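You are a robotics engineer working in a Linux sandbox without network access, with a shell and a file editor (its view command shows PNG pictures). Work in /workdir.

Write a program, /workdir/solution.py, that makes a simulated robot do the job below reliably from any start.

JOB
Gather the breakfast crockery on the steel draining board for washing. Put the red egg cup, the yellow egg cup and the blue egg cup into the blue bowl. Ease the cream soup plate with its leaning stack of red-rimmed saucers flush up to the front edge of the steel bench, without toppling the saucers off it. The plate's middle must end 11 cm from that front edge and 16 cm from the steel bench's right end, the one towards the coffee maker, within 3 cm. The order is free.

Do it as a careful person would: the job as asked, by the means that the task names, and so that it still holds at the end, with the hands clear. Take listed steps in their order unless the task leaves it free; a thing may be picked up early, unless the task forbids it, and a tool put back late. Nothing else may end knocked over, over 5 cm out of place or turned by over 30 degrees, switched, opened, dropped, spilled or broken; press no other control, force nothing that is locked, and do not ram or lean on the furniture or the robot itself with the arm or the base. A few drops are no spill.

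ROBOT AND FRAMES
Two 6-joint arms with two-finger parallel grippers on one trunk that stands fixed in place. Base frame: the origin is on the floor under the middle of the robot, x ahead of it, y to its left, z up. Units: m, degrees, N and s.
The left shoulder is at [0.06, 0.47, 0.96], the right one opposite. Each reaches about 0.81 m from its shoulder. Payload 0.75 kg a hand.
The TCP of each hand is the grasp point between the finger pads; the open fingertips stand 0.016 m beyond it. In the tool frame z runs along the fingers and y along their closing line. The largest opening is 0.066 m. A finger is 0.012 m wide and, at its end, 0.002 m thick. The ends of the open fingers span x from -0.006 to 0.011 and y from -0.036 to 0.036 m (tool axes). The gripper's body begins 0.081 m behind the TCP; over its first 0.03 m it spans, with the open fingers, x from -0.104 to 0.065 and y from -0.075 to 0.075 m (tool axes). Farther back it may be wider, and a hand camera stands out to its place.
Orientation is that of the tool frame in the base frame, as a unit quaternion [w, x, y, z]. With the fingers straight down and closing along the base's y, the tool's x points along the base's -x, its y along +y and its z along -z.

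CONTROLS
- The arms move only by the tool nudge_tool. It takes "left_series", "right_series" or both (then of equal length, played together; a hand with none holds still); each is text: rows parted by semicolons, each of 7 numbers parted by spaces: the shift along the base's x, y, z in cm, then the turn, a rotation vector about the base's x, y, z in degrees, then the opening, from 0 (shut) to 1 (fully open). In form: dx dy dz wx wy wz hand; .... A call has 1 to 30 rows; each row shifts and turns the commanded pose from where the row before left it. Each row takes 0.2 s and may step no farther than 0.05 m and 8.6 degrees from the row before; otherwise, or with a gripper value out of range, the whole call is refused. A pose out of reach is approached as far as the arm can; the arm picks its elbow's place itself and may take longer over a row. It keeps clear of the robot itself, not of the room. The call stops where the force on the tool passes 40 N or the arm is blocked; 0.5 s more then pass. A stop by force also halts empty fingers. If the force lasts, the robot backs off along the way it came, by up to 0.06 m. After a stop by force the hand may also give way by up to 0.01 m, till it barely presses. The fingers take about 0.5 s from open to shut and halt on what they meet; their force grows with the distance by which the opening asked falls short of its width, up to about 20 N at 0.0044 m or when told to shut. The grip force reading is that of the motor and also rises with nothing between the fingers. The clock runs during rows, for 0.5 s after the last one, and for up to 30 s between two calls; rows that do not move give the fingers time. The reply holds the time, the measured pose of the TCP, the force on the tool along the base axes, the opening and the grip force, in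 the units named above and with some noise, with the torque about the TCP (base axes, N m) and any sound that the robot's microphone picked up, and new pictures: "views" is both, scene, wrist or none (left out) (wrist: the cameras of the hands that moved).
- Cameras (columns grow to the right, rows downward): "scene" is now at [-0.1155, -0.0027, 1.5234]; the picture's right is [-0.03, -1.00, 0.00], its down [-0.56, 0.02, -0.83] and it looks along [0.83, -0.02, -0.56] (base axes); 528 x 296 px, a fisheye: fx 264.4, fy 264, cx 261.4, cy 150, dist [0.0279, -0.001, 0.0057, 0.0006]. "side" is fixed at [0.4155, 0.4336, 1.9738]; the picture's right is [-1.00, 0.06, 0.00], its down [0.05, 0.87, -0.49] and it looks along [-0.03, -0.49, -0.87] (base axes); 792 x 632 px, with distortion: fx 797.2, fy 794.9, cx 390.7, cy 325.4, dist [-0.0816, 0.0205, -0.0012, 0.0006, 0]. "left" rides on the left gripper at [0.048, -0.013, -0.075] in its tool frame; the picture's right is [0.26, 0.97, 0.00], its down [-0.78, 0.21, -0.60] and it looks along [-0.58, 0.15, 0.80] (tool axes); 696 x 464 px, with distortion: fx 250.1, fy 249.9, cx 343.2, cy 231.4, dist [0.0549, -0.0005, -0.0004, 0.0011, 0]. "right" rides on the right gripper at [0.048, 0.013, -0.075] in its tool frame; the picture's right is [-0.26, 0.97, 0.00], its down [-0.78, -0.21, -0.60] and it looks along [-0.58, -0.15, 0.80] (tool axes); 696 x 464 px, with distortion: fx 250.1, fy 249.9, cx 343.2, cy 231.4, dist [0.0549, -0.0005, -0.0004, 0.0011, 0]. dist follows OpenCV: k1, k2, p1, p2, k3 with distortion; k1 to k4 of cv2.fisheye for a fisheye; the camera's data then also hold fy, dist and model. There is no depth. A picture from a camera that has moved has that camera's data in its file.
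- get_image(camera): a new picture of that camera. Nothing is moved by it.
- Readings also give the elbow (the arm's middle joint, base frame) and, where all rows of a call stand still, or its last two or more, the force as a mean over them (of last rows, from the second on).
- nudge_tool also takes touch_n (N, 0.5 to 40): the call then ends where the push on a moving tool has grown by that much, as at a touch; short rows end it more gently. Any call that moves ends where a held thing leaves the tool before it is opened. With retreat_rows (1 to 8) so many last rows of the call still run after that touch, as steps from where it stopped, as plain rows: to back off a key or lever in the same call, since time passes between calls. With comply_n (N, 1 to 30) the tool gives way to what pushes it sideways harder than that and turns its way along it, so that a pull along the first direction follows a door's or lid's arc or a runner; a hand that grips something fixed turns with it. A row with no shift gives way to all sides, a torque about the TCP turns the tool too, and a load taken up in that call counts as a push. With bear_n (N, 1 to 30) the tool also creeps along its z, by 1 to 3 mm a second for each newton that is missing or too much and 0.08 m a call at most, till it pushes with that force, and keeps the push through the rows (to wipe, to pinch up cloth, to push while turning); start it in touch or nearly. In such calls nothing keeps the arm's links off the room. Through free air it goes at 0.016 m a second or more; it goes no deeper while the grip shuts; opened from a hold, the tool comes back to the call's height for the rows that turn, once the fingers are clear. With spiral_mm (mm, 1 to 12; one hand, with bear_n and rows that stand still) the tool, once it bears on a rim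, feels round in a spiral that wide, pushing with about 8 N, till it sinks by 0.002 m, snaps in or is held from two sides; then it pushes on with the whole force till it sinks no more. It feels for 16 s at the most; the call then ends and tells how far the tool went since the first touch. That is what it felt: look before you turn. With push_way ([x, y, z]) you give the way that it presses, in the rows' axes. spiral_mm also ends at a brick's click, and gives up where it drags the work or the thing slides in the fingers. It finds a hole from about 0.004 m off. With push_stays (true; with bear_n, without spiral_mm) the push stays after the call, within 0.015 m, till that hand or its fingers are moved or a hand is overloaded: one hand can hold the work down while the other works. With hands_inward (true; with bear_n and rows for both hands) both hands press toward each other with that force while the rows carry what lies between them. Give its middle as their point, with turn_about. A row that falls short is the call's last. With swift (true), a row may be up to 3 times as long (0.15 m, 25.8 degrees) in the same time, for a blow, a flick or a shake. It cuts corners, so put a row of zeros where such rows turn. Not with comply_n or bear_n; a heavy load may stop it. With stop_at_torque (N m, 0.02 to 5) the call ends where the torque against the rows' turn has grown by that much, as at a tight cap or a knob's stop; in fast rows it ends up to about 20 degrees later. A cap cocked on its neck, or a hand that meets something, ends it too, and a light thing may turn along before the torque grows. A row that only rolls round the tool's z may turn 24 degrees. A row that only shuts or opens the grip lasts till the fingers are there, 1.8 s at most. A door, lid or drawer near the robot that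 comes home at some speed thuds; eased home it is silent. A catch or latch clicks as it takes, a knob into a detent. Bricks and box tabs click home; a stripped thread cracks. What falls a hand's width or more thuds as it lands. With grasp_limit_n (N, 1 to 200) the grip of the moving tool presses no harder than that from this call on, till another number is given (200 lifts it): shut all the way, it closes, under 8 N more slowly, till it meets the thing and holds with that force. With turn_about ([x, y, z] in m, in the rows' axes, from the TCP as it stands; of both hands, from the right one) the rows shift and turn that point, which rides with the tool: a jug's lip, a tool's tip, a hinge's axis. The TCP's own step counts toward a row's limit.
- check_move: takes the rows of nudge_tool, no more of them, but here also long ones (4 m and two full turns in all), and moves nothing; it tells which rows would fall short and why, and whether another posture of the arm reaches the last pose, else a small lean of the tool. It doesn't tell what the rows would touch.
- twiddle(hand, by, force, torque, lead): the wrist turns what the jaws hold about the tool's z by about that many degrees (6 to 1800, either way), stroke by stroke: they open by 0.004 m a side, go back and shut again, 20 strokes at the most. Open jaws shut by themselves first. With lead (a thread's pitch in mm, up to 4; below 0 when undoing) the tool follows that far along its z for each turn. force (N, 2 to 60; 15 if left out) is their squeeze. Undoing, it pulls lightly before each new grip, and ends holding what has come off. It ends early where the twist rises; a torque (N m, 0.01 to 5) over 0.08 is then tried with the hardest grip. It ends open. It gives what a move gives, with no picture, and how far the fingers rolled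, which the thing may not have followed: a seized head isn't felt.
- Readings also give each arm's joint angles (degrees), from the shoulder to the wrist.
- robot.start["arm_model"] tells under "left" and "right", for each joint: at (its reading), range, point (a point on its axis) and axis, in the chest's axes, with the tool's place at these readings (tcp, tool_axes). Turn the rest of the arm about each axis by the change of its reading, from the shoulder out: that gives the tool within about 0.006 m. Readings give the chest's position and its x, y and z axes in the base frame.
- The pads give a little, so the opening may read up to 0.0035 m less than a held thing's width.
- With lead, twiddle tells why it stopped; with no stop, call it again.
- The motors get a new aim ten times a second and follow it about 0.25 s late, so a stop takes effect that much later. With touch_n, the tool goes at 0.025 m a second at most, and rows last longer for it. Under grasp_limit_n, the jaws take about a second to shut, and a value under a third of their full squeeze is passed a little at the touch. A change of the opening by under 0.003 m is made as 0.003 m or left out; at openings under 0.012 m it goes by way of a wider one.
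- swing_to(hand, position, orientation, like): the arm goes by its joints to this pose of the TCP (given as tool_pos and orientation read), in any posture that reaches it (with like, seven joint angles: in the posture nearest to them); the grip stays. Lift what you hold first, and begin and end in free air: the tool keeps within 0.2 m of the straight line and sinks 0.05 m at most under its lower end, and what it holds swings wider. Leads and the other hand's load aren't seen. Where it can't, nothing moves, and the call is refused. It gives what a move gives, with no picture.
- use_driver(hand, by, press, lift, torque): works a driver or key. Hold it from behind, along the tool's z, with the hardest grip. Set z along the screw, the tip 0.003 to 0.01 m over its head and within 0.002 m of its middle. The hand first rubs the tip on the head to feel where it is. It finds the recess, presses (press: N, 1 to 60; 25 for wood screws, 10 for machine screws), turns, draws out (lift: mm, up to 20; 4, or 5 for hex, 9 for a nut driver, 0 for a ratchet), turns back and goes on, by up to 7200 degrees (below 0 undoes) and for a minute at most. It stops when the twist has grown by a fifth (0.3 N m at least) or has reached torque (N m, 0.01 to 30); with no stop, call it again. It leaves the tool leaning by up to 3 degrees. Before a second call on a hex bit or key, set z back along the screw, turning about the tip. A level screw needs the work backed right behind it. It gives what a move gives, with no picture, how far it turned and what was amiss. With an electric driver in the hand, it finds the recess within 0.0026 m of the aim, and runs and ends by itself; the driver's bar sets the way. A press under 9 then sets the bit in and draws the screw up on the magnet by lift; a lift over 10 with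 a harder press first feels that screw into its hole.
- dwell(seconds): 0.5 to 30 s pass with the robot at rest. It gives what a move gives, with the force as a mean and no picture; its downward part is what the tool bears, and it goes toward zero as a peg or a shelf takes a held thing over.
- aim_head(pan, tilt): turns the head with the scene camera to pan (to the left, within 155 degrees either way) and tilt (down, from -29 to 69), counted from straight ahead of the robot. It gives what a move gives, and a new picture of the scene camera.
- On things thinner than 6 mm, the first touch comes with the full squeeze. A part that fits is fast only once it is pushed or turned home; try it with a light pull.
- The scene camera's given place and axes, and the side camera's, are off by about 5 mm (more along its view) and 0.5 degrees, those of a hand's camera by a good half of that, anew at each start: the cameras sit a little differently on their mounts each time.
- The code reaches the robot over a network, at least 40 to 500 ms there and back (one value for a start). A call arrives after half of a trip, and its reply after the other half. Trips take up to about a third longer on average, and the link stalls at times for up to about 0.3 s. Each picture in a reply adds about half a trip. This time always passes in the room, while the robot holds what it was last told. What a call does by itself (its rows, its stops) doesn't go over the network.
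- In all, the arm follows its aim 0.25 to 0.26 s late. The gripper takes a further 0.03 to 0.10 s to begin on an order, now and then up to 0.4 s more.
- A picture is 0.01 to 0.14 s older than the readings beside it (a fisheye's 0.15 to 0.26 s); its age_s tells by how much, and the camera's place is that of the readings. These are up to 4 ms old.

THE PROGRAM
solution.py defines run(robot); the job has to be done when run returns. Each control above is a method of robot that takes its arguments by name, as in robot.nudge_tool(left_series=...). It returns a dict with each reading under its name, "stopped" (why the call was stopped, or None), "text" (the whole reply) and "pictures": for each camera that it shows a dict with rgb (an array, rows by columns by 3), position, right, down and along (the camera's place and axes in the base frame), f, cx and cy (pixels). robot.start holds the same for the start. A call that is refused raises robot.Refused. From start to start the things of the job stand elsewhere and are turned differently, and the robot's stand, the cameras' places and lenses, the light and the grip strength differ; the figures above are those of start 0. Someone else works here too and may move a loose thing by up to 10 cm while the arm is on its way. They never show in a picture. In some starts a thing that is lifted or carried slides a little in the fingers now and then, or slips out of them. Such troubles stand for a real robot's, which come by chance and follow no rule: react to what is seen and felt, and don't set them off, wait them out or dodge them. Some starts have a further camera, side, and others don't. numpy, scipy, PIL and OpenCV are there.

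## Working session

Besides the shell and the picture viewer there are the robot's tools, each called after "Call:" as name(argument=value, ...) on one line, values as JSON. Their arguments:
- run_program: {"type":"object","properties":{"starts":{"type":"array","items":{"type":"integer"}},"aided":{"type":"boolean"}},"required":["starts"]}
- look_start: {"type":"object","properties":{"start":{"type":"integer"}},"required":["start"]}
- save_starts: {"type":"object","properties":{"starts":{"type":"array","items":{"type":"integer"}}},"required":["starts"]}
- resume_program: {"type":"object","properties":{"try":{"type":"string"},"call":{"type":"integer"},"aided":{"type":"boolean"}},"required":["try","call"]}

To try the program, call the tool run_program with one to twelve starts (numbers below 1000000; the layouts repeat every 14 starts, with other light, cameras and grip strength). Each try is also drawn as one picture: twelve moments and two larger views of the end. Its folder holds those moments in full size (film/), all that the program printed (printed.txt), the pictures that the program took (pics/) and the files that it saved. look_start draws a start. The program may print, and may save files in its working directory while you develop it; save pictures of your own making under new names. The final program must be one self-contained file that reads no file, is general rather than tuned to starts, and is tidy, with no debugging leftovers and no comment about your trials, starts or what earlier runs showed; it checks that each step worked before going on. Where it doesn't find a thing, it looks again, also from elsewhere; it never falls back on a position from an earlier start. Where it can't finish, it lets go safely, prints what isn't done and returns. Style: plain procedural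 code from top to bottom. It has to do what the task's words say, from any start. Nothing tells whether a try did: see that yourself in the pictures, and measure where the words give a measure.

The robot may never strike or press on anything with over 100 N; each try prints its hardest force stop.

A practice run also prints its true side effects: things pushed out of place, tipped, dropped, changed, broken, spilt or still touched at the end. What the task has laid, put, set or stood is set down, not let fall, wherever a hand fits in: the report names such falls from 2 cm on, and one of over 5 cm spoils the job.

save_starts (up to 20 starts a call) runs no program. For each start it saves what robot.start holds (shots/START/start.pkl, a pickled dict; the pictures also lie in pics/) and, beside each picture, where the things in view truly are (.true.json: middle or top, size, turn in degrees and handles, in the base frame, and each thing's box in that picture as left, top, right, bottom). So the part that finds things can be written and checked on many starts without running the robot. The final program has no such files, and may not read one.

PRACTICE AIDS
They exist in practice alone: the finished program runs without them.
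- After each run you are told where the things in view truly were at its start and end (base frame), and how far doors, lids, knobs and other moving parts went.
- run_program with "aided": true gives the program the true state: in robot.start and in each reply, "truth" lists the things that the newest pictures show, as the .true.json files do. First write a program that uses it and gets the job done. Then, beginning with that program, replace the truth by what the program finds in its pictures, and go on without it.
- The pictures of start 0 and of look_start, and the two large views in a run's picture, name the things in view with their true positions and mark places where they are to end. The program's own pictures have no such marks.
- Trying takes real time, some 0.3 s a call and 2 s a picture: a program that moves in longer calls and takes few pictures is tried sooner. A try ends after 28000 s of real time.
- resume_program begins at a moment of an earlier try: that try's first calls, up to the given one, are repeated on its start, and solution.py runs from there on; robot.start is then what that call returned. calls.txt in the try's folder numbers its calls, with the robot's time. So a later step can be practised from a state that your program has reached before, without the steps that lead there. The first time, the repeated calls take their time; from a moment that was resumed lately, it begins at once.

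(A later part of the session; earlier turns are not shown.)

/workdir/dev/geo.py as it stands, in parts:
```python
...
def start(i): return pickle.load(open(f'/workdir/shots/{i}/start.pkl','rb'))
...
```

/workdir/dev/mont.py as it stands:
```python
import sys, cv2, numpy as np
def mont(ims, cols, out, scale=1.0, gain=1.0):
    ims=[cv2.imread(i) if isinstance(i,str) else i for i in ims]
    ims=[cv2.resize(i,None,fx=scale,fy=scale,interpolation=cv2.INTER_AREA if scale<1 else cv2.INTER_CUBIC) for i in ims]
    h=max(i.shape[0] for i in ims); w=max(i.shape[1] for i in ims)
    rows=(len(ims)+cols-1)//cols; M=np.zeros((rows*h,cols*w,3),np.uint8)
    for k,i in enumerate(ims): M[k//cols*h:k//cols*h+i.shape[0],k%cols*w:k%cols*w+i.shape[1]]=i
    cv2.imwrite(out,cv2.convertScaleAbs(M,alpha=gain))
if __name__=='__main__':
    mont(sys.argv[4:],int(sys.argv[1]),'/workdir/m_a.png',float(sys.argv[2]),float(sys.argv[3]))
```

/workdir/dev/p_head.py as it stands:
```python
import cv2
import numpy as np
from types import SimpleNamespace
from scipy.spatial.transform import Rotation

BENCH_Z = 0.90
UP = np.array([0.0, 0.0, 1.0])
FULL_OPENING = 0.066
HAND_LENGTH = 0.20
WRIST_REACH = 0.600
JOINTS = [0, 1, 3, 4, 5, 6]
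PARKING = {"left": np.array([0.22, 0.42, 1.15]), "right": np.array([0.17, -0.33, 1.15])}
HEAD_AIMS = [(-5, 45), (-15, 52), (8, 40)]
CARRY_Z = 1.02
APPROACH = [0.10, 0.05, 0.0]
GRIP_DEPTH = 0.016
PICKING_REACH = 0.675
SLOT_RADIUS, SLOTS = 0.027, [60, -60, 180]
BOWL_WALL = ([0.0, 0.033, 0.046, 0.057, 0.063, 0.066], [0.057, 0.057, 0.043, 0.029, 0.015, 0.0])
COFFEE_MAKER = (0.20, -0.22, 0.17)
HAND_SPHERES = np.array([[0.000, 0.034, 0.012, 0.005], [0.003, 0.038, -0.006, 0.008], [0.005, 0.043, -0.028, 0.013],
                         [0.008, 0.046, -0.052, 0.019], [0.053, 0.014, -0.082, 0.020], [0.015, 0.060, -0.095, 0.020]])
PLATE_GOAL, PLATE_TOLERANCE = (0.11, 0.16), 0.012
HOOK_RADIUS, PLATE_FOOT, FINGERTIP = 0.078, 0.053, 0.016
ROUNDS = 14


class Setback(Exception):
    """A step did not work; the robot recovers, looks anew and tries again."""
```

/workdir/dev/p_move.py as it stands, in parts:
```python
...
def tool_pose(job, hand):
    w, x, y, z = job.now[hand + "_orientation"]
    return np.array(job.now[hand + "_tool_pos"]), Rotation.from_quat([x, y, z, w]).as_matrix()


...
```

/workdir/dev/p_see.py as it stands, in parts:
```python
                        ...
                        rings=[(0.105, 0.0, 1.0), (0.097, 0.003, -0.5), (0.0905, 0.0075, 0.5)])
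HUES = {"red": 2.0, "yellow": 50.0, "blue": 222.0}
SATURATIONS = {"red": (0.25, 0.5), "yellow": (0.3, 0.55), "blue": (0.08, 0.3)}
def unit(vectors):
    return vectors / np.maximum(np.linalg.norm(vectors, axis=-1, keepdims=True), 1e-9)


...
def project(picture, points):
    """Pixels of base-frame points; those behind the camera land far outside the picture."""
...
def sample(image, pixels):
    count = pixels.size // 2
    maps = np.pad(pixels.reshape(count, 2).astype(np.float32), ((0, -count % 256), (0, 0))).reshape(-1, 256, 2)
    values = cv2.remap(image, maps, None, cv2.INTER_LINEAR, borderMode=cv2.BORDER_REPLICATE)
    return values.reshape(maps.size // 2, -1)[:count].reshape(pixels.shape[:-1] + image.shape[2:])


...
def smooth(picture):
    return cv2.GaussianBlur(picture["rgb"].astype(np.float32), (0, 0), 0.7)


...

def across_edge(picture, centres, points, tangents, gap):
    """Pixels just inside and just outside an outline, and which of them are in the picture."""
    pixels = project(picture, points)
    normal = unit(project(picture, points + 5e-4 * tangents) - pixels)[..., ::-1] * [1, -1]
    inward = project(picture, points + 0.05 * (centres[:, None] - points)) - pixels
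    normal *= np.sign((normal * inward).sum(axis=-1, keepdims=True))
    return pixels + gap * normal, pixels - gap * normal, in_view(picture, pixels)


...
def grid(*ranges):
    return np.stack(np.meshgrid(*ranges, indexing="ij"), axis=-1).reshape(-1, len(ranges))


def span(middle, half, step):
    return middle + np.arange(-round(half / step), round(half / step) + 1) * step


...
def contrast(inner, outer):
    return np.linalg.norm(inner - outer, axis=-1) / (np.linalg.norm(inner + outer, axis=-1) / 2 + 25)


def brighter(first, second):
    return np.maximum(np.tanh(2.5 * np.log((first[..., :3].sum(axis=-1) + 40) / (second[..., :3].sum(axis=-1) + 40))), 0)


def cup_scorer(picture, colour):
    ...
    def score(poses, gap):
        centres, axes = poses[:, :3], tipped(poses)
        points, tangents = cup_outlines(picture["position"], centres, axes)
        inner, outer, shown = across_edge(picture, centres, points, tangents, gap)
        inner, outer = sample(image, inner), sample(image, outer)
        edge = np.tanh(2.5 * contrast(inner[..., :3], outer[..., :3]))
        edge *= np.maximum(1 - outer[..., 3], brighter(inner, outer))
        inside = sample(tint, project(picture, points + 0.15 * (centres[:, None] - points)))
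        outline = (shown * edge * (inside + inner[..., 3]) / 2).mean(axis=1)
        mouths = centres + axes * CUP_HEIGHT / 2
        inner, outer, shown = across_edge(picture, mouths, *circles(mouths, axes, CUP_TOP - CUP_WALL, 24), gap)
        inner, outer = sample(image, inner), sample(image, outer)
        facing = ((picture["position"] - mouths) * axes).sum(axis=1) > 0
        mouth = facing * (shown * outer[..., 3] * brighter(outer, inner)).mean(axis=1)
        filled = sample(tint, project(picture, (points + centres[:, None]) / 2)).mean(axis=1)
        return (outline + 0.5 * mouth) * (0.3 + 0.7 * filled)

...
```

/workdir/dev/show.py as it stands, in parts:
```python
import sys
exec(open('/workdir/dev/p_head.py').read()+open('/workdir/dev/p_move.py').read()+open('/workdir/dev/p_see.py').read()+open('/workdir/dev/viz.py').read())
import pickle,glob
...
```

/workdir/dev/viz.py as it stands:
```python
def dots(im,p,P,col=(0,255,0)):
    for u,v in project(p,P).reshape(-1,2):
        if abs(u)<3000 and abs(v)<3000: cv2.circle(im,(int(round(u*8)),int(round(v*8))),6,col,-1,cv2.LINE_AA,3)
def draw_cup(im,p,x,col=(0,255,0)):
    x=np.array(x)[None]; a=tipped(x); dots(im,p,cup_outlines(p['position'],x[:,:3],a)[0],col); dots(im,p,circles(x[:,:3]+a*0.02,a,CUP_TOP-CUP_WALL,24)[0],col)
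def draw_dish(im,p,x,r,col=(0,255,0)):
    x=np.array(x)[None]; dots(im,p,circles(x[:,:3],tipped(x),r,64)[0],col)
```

View /workdir/m_a.png

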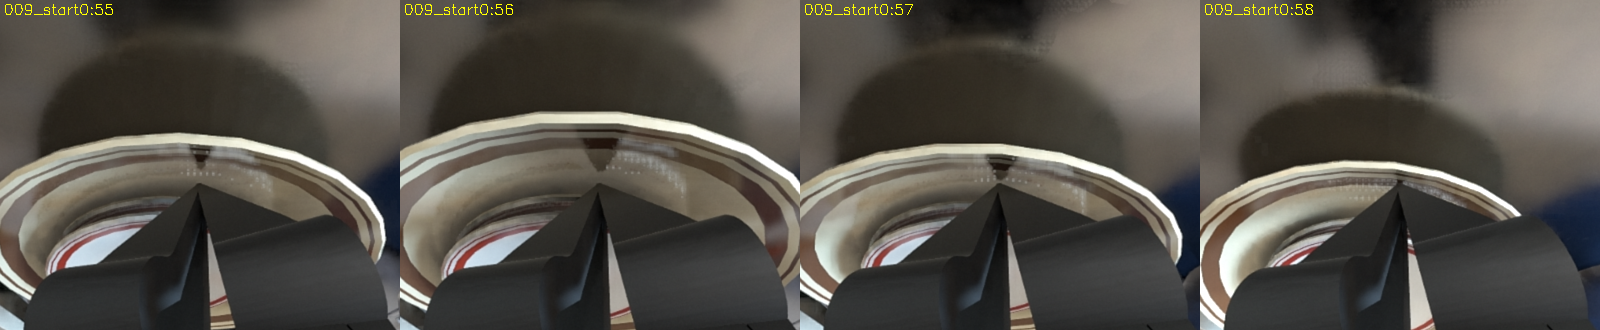

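```bash
cd /workdir/dev; cat > t11.py <<'E'
exec(open('p_head.py').read()+open('p_move.py').read()+open('p_see.py').read()+open('viz.py').read())
import geo
from mont import mont
ims=[]
for i in (0,3,7):
  S=geo.start(i)
  for h in ('left','right'):
    p=S['pictures'][h]; pos,R=tool_pose(SimpleNamespace(now=S),h); im=cv2.convertScaleAbs(p['rgb'][...,::-1],alpha=1.5)
    for s in(1,-1):
        dots(im,p,pos+np.array([[.005,s*.033,.016],[-.005,s*.033,.016],[.005,s*.035,.016]])@R.T,(0,0,255))
        dots(im,p,pos+np.array([[.02,s*.036,-.04],[.02,s*.054,-.04],[-.016,s*.033,-.057]])@R.T,(0,255,0))
    ims.append(im[110:,60:640])
mont(ims,3,'/workdir/m_a.png',0.95)
E
python t11.py
```

```text
(no output)
```

View /workdir/m_a.png

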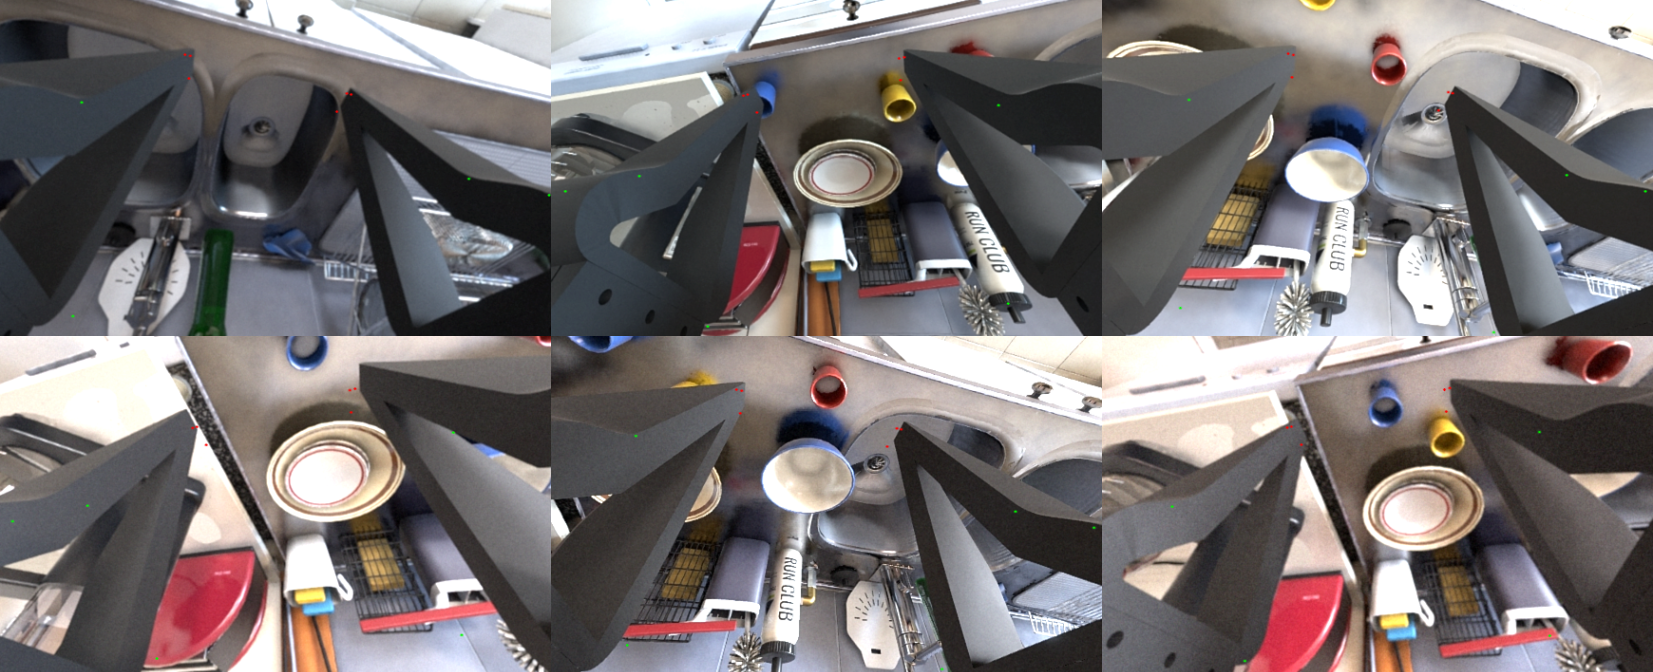

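```bash
cd /workdir/dev; cat >> p_see.py <<'E'


def camera_offset(picture, position, tool):
    """By how much a hand's camera sits off its given place (tool axes), from the outline of the open fingers."""
    image = smooth(picture)
    share = np.linspace(0.08, 0.92, 12)[:, None]
    edges = [(start * side, end * side) for side in (np.ones(3), np.array([1, -1, 1])) for start, end in FINGER_EDGES]
    points = np.vstack([start + share * (end - start) for start, end in edges]) @ tool.T + position
    tangents = unit(np.repeat([end - start for start, end in edges], len(share), axis=0)) @ tool.T
    bodies = np.repeat([FINGER_BODY, FINGER_BODY * [1, -1, 1]], len(points) // 2, axis=0) @ tool.T + position

    def score(offsets, gap):
        shifts = (offsets @ tool.T)[:, None]
        inner, outer, _ = across_edge(picture, bodies - shifts, points - shifts, tangents, gap)
        inner, outer = sample(image, inner), sample(image, outer)
        return (np.tanh(2.5 * contrast(inner, outer)) + brighter(outer, inner)).mean(axis=1) / 2

    return best_fit(score, grid(*[span(0, 0.014, 0.002)] * 3), [0.001] * 3, [4, 3, 2, 2, 1.5, 1.5, 1.5])
E
python - <<'E'
s=open('/workdir/dev/p_see.py').read()
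s=s.replace("inward = project(picture, points + 0.05 * (centres[:, None] - points)) - pixels","inward = project(picture, points + 0.05 * (centres - points)) - pixels")
s=s.replace("across_edge(picture, centres, ","across_edge(picture, centres[:, None], ").replace("def across_edge(picture, centres[:, None], ","def across_edge(picture, centres, ").replace("across_edge(picture, mouths, ","across_edge(picture, mouths[:, None], ")
s=s.replace('''HUES = {''','''FINGER_EDGES = np.array([[[0.005, 0.035, 0.016], [0.014, 0.046, -0.015]], [[0.005, 0.033, 0.016], [-0.005, 0.033, 0.016]],
                         [[-0.005, 0.033, 0.016], [-0.011, 0.033, -0.030]]])
FINGER_BODY = np.array([0.003, 0.038, -0.005])
HUES = {''',1)
open('/workdir/dev/p_see.py','w').write(s)
E
cat > t12.py <<'E'
exec(open('p_head.py').read()+open('p_move.py').read()+open('p_see.py').read()+open('viz.py').read())
import geo,time
from mont import mont
np.set_printoptions(precision=1,suppress=True,linewidth=160)
D=[]
for i in range(40):
  S=geo.start(i)
  for h in ('left','right'): D.append((i,h,S['pictures'][h],*tool_pose(SimpleNamespace(now=S),h)))
def fitall(): return [camera_offset(*d[2:]) for d in D]
_bf=best_fit
def evalat(F):
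    global best_fit
    out=[]
    for d,f in zip(D,F):
        best_fit=lambda sc,seeds,spread,gaps:(None,sc(f[0]+grid(*[span(0,.0004,.0004)]*3),1.5).max())
        out.append(camera_offset(*d[2:])[1])
    best_fit=_bf; return np.mean(out)
for it in range(3):
    F=fitall(); O=np.array([f[0] for f in F])*1000; M=np.array([f[1] for f in F]); print('mean',O.mean(0),'sd',O.std(0),'score',M.mean(),np.sort(M)[:6]*100)
    for idx in [(0,1,0),(0,1,1),(2,1,0),(0,0,0),(2,0,0)]:
        base=FINGER_EDGES[idx]; r=[]
        for dv in (-.002,-.001,-.0004,0,.0004,.001,.002): FINGER_EDGES[idx]=base+dv; r.append((evalat(F[:30]),dv))
        FINGER_EDGES[idx]=base+max(r)[1]
    FINGER_EDGES[1,0,0]=FINGER_EDGES[0,0,0]; FINGER_EDGES[1,1,0]=FINGER_EDGES[2,0,0]
    print((FINGER_EDGES*1000).reshape(3,6))
F=fitall(); O=np.array([f[0] for f in F])*1000; M=np.array([f[1] for f in F]); print('mean',O[::2].mean(0),O[1::2].mean(0),'sd',O.std(0),'score',M.mean(),np.sort(M)[:6]*100); print(O[[0,1,6,7,8,9]])
ims=[]
for k in list(np.argsort(M)[:3])+[1,7,int(np.argmax(np.linalg.norm(O,axis=1)))]:
    i,h,p,pos,R=D[k]; im=cv2.convertScaleAbs(p['rgb'][...,::-1],alpha=1.5); print(i,h,O[k],M[k])
    for s in(1,-1):
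        for a,b in FINGER_EDGES*[1,s,1]: dots(im,p,pos+(a+np.linspace(0,1,8)[:,None]*(b-a)-F[k][0])@R.T,(0,255,0))
    ims.append(im[110:400,100:600])
mont(ims,3,'/workdir/m_a.png',1.05)
E
time python t12.py
```

```text
mean [-1.5 -0.2 -2.4] sd [3.2 2.5 4.5] score 0.552395 [32.  34.7 40.5 41.3 41.8 41.9]
[[  5.4  35.   16.   13.   45.6 -15. ]
 [  5.4  33.   16.   -4.   33.   16. ]
 [ -4.   33.   16.  -12.   33.  -30. ]]
mean [-1.8 -0.3 -2.3] sd [2.9 2.4 3.5] score 0.60349405 [34.1 35.7 44.2 44.6 46.1 46.7]
[[  5.8  35.   16.   13.   45.6 -15. ]
 [  5.8  33.   16.   -4.   33.   16. ]
 [ -4.   33.   16.  -12.4  33.  -30. ]]
mean [-1.6 -0.3 -2.3] sd [2.9 2.4 3.6] score 0.6085817 [34.2 35.6 43.8 44.7 47.8 48.1]
[[  5.8  35.   16.   13.   45.6 -15. ]
 [  5.8  33.   16.   -4.   33.   16. ]
 [ -4.   33.   16.  -12.4  33.  -30. ]]
mean [-2.   0.1 -3.1] [-1.2 -0.7 -1.5] sd [2.9 2.4 3.6] score 0.6085817 [34.2 35.6 43.8 44.7 47.8 48.1]
[[ -1.3  -0.8  -1.4]
 [ -0.   -3.   -4.4]
 [ -3.1  -0.4   1.1]
 [-10.2  -2.4   5.3]
 [ -2.9   1.   -0.3]
 [ -2.7  -1.6   2.8]]
30 left [ 3.3 -1.7 -7.2] 0.3417545
32 left [  2.4   3.6 -12.1] 0.35571304
39 left [-3.7  1.9 -5.3] 0.4384799
0 right [-0.  -3.  -4.4] 0.62281567
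3 right [-10.2  -2.4   5.3] 0.7523038
2 left [  2.5   5.6 -11.4] 0.5427175
real	0m54.576s
user	0m51.756s
sys	0m3.026s
```

View /workdir/m_a.png

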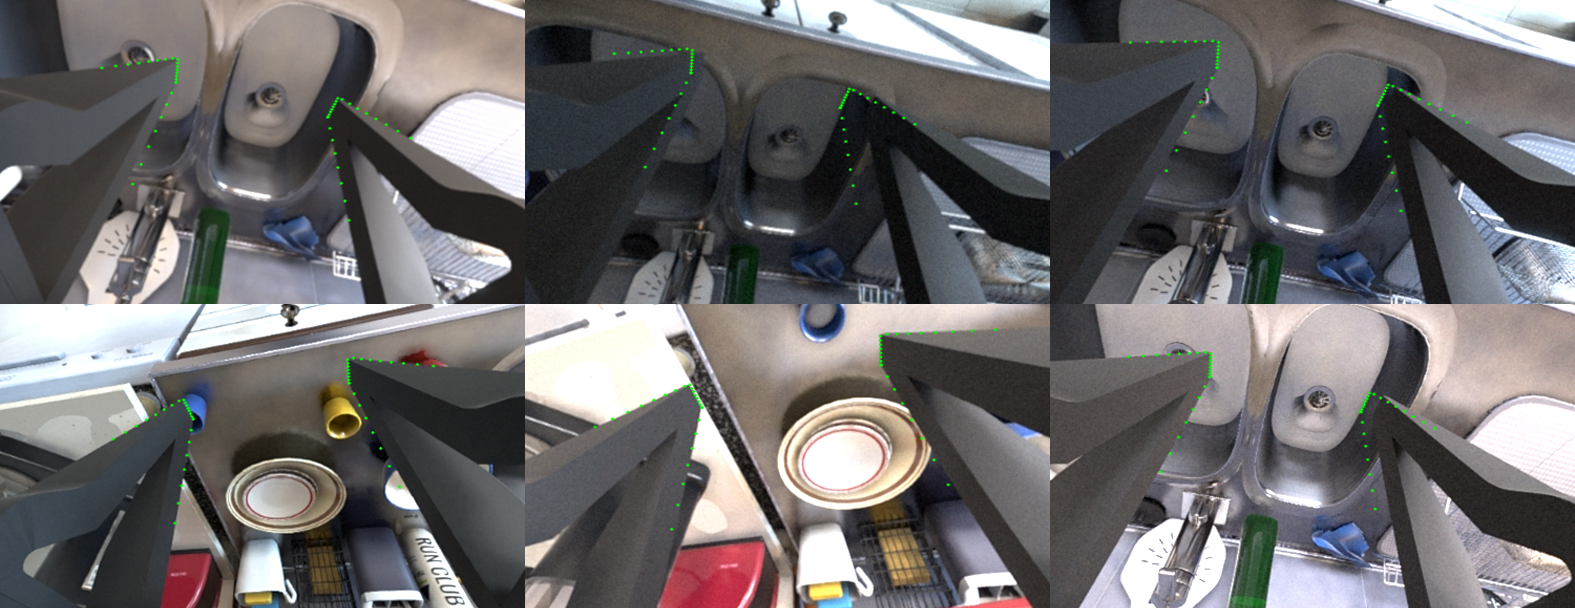

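```bash
cd /workdir/dev; python - <<'E'
s=open('t12.py').read()
a=s.index('for it in range(3)'); b=s.index('F=fitall(); O=np.array([f[0] for f in F])*1000; M=np.array([f[1] for f in F]); print(\'mean\',O[::2]')
s=s[:a]+'''ALL=D; D=ALL[1::2]
FINGER_EDGES[:]=np.array([[5.8,35,16,13,45.6,-15],[5.8,33,16,-4,33,16],[-4,33,16,-9,33,-30]]).reshape(3,2,3)/1000
for it in range(4):
    F=fitall(); O=np.array([f[0] for f in F])*1000; M=np.array([f[1] for f in F]); print('mean',O.mean(0),'sd',O.std(0),'score',M.mean(),np.sort(M)[:6]*100)
    for e in (2,0):
        base=FINGER_EDGES[e,1].copy(); r=[]; w=0.006 if it==0 else 0.0015
        for dv in grid(span(0,w,w/4),span(0,w/2,w/4),[0]): FINGER_EDGES[e,1]=base+dv; r.append((evalat(F[:16]),*dv))
        FINGER_EDGES[e,1]=base+max(r)[1:]
    for idx in [(0,0,0),(0,0,1),(2,0,0),(2,0,1)]:
        base=FINGER_EDGES[idx]; r=[]
        for dv in (-.001,-.0004,0,.0004,.001): FINGER_EDGES[idx]=base+dv; r.append((evalat(F[:16]),dv))
        FINGER_EDGES[idx]=base+max(r)[1]
    FINGER_EDGES[1,0,0]=FINGER_EDGES[0,0,0]; FINGER_EDGES[1,1,0]=FINGER_EDGES[2,0,0]
    print((FINGER_EDGES*1000).reshape(3,6))
D=ALL
'''+s[b:]
open('t12.py','w').write(s)
E
time python t12.py
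```

```text
mean [-0.8 -0.8 -2.6] sd [3.2 2.2 4.2] score 0.6631026 [52.3 54.7 56.2 56.6 57.7 58.9]
[[  5.8  35.   16.   13.   45.6 -15. ]
 [  5.8  33.   16.   -4.   33.   16. ]
 [ -4.   33.   16.  -13.5  34.5 -30. ]]
mean [-1.1 -0.6 -1.8] sd [3.1 2.3 3.5] score 0.6848232 [53.2 56.2 56.4 57.3 57.9 60.4]
[[  5.8  35.4  16.   13.   46.  -15. ]
 [  5.8  33.   16.   -4.   33.   16. ]
 [ -4.   33.   16.  -15.   35.2 -30. ]]
mean [-0.9 -0.6 -1.9] sd [3.2 2.3 3.9] score 0.69064415 [52.7 56.6 57.4 59.7 59.8 60.8]
[[  5.8  35.8  16.   13.   46.  -15. ]
 [  5.8  33.   16.   -4.   33.   16. ]
 [ -4.   33.   16.  -16.1  35.6 -30. ]]
mean [-1.  -0.6 -1.6] sd [3.2 2.3 3.8] score 0.69717836 [52.4 56.6 58.  60.9 61.3 61.9]
[[  5.8  35.8  16.   13.   46.  -15. ]
 [  5.8  33.   16.   -4.   33.   16. ]
 [ -4.   33.   16.  -16.1  35.6 -30. ]]
mean [-1.9  0.1 -3. ] [-1.  -0.6 -1.6] sd [3.1 2.2 3.8] score 0.6340059 [34.4 35.3 44.1 48.3 48.7 48.9]
[[ -1.2  -0.9  -1.5]
 [  0.2  -3.   -4.6]
 [ -2.8  -0.6   0.7]
 [-10.2  -2.4   5.5]
 [ -2.8   0.9  -0.3]
 [ -2.3  -1.5   2.3]]
32 left [  4.1   3.  -12.7] 0.3435407
30 left [ 3.7 -1.8 -7.2] 0.35274225
39 left [-3.5  1.8 -5.1] 0.4411403
0 right [ 0.2 -3.  -4.6] 0.6684545
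3 right [-10.2  -2.4   5.5] 0.7787557
32 left [  4.1   3.  -12.7] 0.3435407
real	1m11.588s
user	0m54.757s
sys	0m16.764s
```

View /workdir/m_a.png

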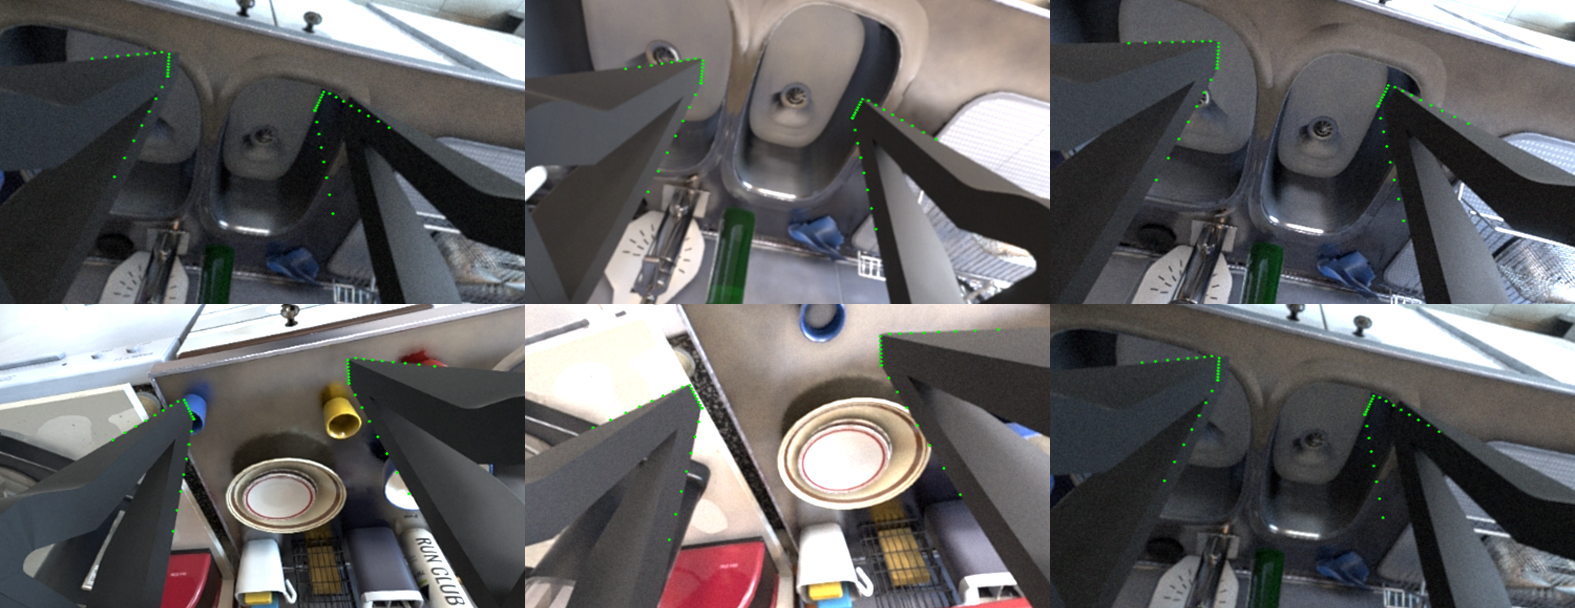

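```bash
cd /workdir/dev; cat > t13.py <<'E'
exec(open('p_head.py').read()+open('p_move.py').read()+open('p_see.py').read()+open('viz.py').read())
import geo
from mont import mont
np.set_printoptions(precision=1,suppress=True,linewidth=160)
FINGER_EDGES[:]=np.array([[5.8,35.8,16,13,46,-15],[5.8,33,16,-4,33,16],[-4,33,16,-16.1,35.6,-30]]).reshape(3,2,3)/1000
ims=[]
for i,h in ((7,'right'),(3,'left')):
    S=geo.start(i); p=S['pictures'][h]; pos,R=tool_pose(SimpleNamespace(now=S),h); o,m=camera_offset(p,pos,R); print(o*1000,m,S[h+'_grip_width'])
    x0,y0,K=190,130,2.6; im=cv2.resize(cv2.convertScaleAbs(p['rgb'][y0:y0+260,x0:x0+320,::-1],alpha=1.5),None,fx=K,fy=K,interpolation=cv2.INTER_CUBIC)
    q=dict(p,f=p['f']*K,fy=p['fy']*K,cx=(p['cx']-x0+.5)*K-.5,cy=(p['cy']-y0+.5)*K-.5)
    for s in(1,-1):
        for a,b in FINGER_EDGES*[1,s,1]: dots(im,q,pos+(a+np.linspace(0,1,12)[:,None]*(b-a)-o)@R.T,(0,255,0))
    ims.append(im)
mont(ims,2,'/workdir/m_a.png',1)
E
python t13.py
```

```text
[ 1.3 -4.1 -8.5] 0.72224087 0.0661
[-2.8 -0.6  0.6] 0.54438525 0.066
```

View /workdir/m_a.png

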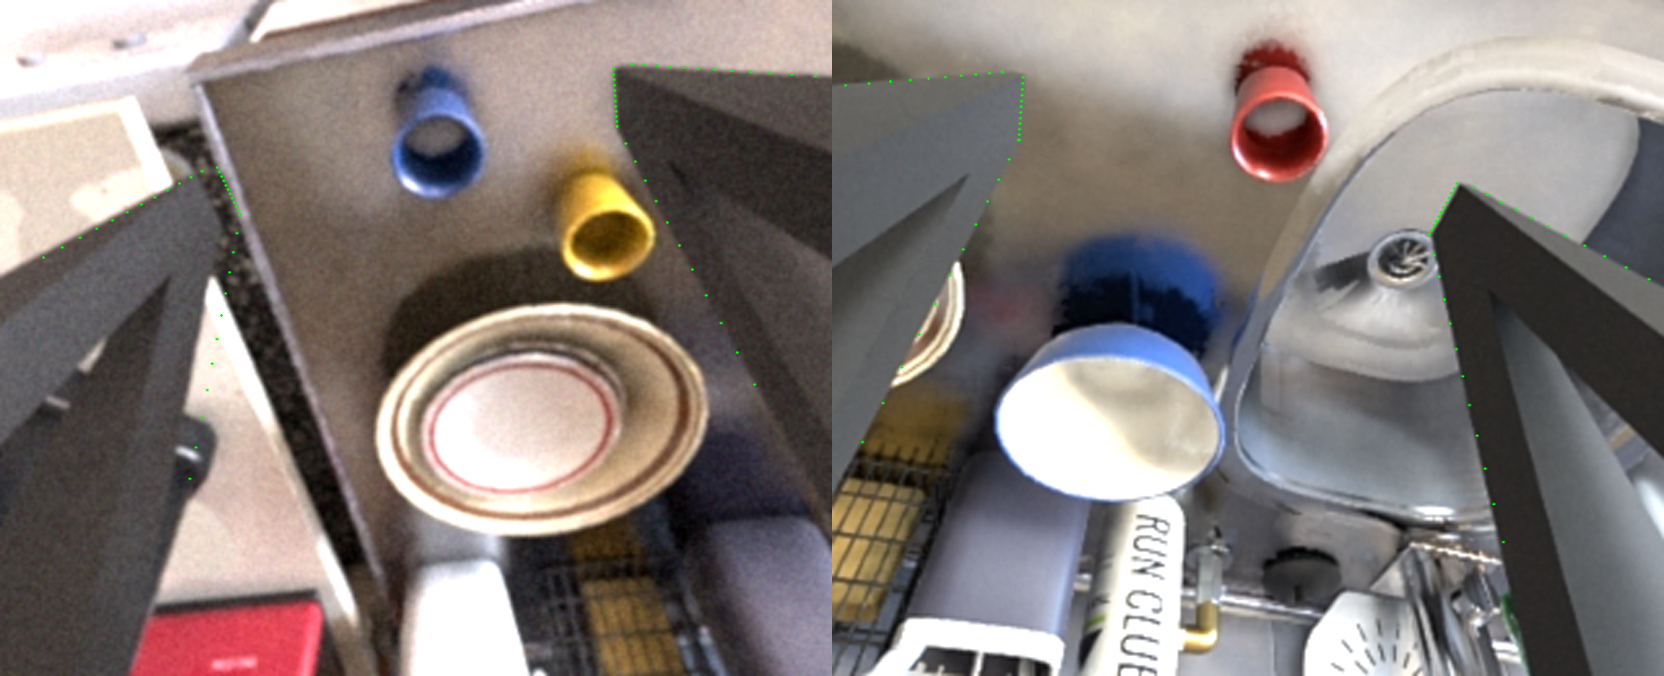

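```bash
cd /workdir/dev; wc -l *.py; cat p_head.py p_move.py
```

```text
   23 e1.py
   20 e2.py
   26 e3.py
   36 e4.py
   26 explib.py
   41 geo.py
   56 hook.py
   23 kin.py
   27 lag.py
   10 lag2.py
   10 mont.py
    8 ov.py
   30 p_head.py
  411 p_job.py
  143 p_move.py
  297 p_see.py
   15 show.py
   16 summ.py
   18 t1.py
   18 t10.py
   13 t11.py
   40 t12.py
   14 t13.py
   19 t2.py
   15 t3.py
   13 t4.py
   29 t5.py
    8 t6.py
   12 t7.py
   15 t8.py
   10 t9.py
    7 viz.py
 1449 total
import cv2
import numpy as np
from types import SimpleNamespace
from scipy.spatial.transform import Rotation

BENCH_Z = 0.90
UP = np.array([0.0, 0.0, 1.0])
FULL_OPENING = 0.066
HAND_LENGTH = 0.20
WRIST_REACH = 0.600
JOINTS = [0, 1, 3, 4, 5, 6]
PARKING = {"left": np.array([0.22, 0.42, 1.15]), "right": np.array([0.17, -0.33, 1.15])}
HEAD_AIMS = [(-5, 45), (-15, 52), (8, 40)]
CARRY_Z = 1.02
APPROACH = [0.10, 0.05, 0.0]
GRIP_DEPTH = 0.016
PICKING_REACH = 0.675
SLOT_RADIUS, SLOTS = 0.027, [60, -60, 180]
BOWL_WALL = ([0.0, 0.033, 0.046, 0.057, 0.063, 0.066], [0.057, 0.057, 0.043, 0.029, 0.015, 0.0])
COFFEE_MAKER = (0.20, -0.22, 0.17)
HAND_SPHERES = np.array([[0.000, 0.034, 0.012, 0.005], [0.003, 0.038, -0.006, 0.008], [0.005, 0.043, -0.028, 0.013],
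                         [0.008, 0.046, -0.052, 0.019], [0.053, 0.014, -0.082, 0.020], [0.015, 0.060, -0.095, 0.020]])
PLATE_GOAL, PLATE_TOLERANCE = (0.11, 0.16), 0.012
HOOK_RADIUS, PLATE_FOOT, FINGERTIP = 0.078, 0.053, 0.016
ROUNDS = 14


class Setback(Exception):
    """A step did not work; the robot recovers, looks anew and tries again."""


# ---------------------------------------------------------------- arm motion

def turn(vector):
    return Rotation.from_rotvec(vector).as_matrix()


def turn_between(start, end):
    return Rotation.from_matrix(end @ start.T).as_rotvec()


def heading(degrees):
    return np.array([np.cos(np.radians(degrees)), np.sin(np.radians(degrees)), 0.0])


def attitude(yaw, tilt):
    """Tool axes with a level closing line, the fingers tilted from plumb towards yaw."""
    z = heading(yaw) * np.sin(np.radians(tilt)) - UP * np.cos(np.radians(tilt))
    y = heading(yaw + 90)
    return np.column_stack([np.cross(y, z), y, z])


def read_arm(start, hand):
    model, chest = start["arm_model"][hand], np.array(start["chest position"])
    points = np.array(model["point"]) + chest
    return SimpleNamespace(
        at=np.array(model["at"]), points=points, axes=np.array(model["axis"]), shoulder=points[1],
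        tcp=np.array(model["tcp"]) + chest,
        tool=Rotation.from_matrix(np.array(model["tool_axes"]).T).as_matrix(),
        slack=np.zeros(7), opening=FULL_OPENING, load=None, level=None)


def forward(arm, angles):
    """Tool position, tool axes and Jacobian at these joint angles."""
    rotation, shift, axes, points = np.eye(3), np.zeros(3), [], []
    for j in JOINTS:
        axis = arm.axes[j] / np.linalg.norm(arm.axes[j])
        axes.append(rotation @ axis)
        points.append(rotation @ arm.points[j] + shift)
        step = turn(axis * np.radians(angles[j] - arm.at[j]))
        shift = shift + rotation @ (arm.points[j] - step @ arm.points[j])
        rotation = rotation @ step
    tcp = rotation @ arm.tcp + shift
    jacobian = np.hstack([np.cross(axes, tcp - np.array(points)), axes]).T
    return tcp, rotation @ arm.tool, jacobian


def inverse(arm, position, tool, angles):
    angles = angles.copy()
    for _ in range(30):
        tcp, axes, jacobian = forward(arm, angles)
        miss = np.concatenate([position - tcp, turn_between(axes, tool)])
        if np.abs(miss).max() < 2e-5:
            break
        step = np.linalg.solve(jacobian.T @ jacobian + 1e-6 * np.eye(6), jacobian.T @ miss)
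        angles[JOINTS] += np.degrees(step / max(1.0, np.abs(step).max() / 0.15))
        angles[3] = max(angles[3], 8.0)
    return angles


def overreach(arm, position, tool):
    """How far the wrist would lie beyond its reach; negative within it."""
    return np.linalg.norm(position - HAND_LENGTH * tool[:, 2] - arm.shoulder, axis=-1) - WRIST_REACH


def bearing(arm, position):
    return np.degrees(np.arctan2(position[1] - arm.shoulder[1], position[0] - arm.shoulder[0]))


def tool_pose(job, hand):
    w, x, y, z = job.now[hand + "_orientation"]
    return np.array(job.now[hand + "_tool_pos"]), Rotation.from_quat([x, y, z, w]).as_matrix()


def slack_limit(arm, position):
    """Degrees by which each joint trails its command through friction."""
    radius = np.linalg.norm((position - arm.shoulder)[:2])
    return np.array([0.12, 2.2 * radius, 0.0, 0.45, 0.15, 0.2, 0.15])


def send_rows(job, hand, rows):
    text = ";".join(" ".join("%.4f" % value for value in row) for row in rows)
    job.now = job.robot.nudge_tool(**{hand + "_series": text}, views="none")


def stride(job, hand, position, tool, step):
    """One call along the straight line to a pose, each joint led by its slack. True at the line's end."""
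    arm = job.arms[hand]
    here, held = tool_pose(job, hand)
    angles = np.array(job.now[hand + "_joint angles"])
    origin = forward(arm, angles)[0]
    swing = turn_between(held, tool)
    count = int(max(1, np.ceil(np.linalg.norm(position - here) / step), np.ceil(np.linalg.norm(swing) / 0.08)))
    aim = angles + arm.slack
    last, rows = forward(arm, aim), []
    for k in range(1, count + 1):
        point, axes = origin + (position - here) * k / count, turn(swing * k / count) @ held
        outward = point - HAND_LENGTH * axes[:, 2] - arm.shoulder
        point = point - outward / np.linalg.norm(outward) * max(0.0, overreach(arm, point, axes) - 0.003)
        ahead = inverse(arm, point, axes, angles)
        limit = slack_limit(arm, point)
        slack = np.clip(aim - angles + 6 * (ahead - angles), -limit, limit)
        pose = forward(arm, ahead + slack)
        shift, spin = 100 * (pose[0] - last[0]), np.degrees(turn_between(last[1], pose[1]))
        parts = int(max(np.linalg.norm(shift) // 4.5, np.linalg.norm(spin) // 8)) + 1
        if len(rows) + parts > 30:
            break
        rows += [[*shift / parts, *spin / parts, arm.opening / FULL_OPENING]] * parts
        angles, aim, last, reached = ahead, ahead + slack, pose, k == count
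    send_rows(job, hand, rows)
    limit = slack_limit(arm, tool_pose(job, hand)[0])
    arm.slack = np.clip(aim - job.now[hand + "_joint angles"], -limit, limit)
    if job.now["stopped"]:
        arm.slack = np.zeros(7)
    return reached and not job.now["stopped"]


def move(job, hand, position, tool=None, step=0.025, within=0.01):
    """Go straight to a pose, minding a held cup and stops on the way."""
    arm = job.arms[hand]
    tool = tool_pose(job, hand)[1] if tool is None else tool
    stops = trims = 0
    while stops < 3:
        arrived = stride(job, hand, position, tool, step)
        if arm.load and job.now[hand + "_grip_width"] < 0.025:
            colour, arm.load = arm.load, None
            raise Setback("the %s egg cup slipped out of the fingers" % colour)
        trims += arrived
        stops += bool(job.now["stopped"])
        if arrived and (trims > 3 or np.linalg.norm(tool_pose(job, hand)[0] - position) <= within):
            return
    raise Setback("the %s arm is held up" % hand)


def set_opening(job, hand, width):
    job.arms[hand].opening = float(np.clip(width, 0.0, FULL_OPENING))
    send_rows(job, hand, [[0, 0, 0, 0, 0, 0, job.arms[hand].opening / FULL_OPENING]] * 4)
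    return job.now[hand + "_grip_width"]


def look(job, camera):
    return job.robot.get_image(camera=camera)["pictures"][camera]
```

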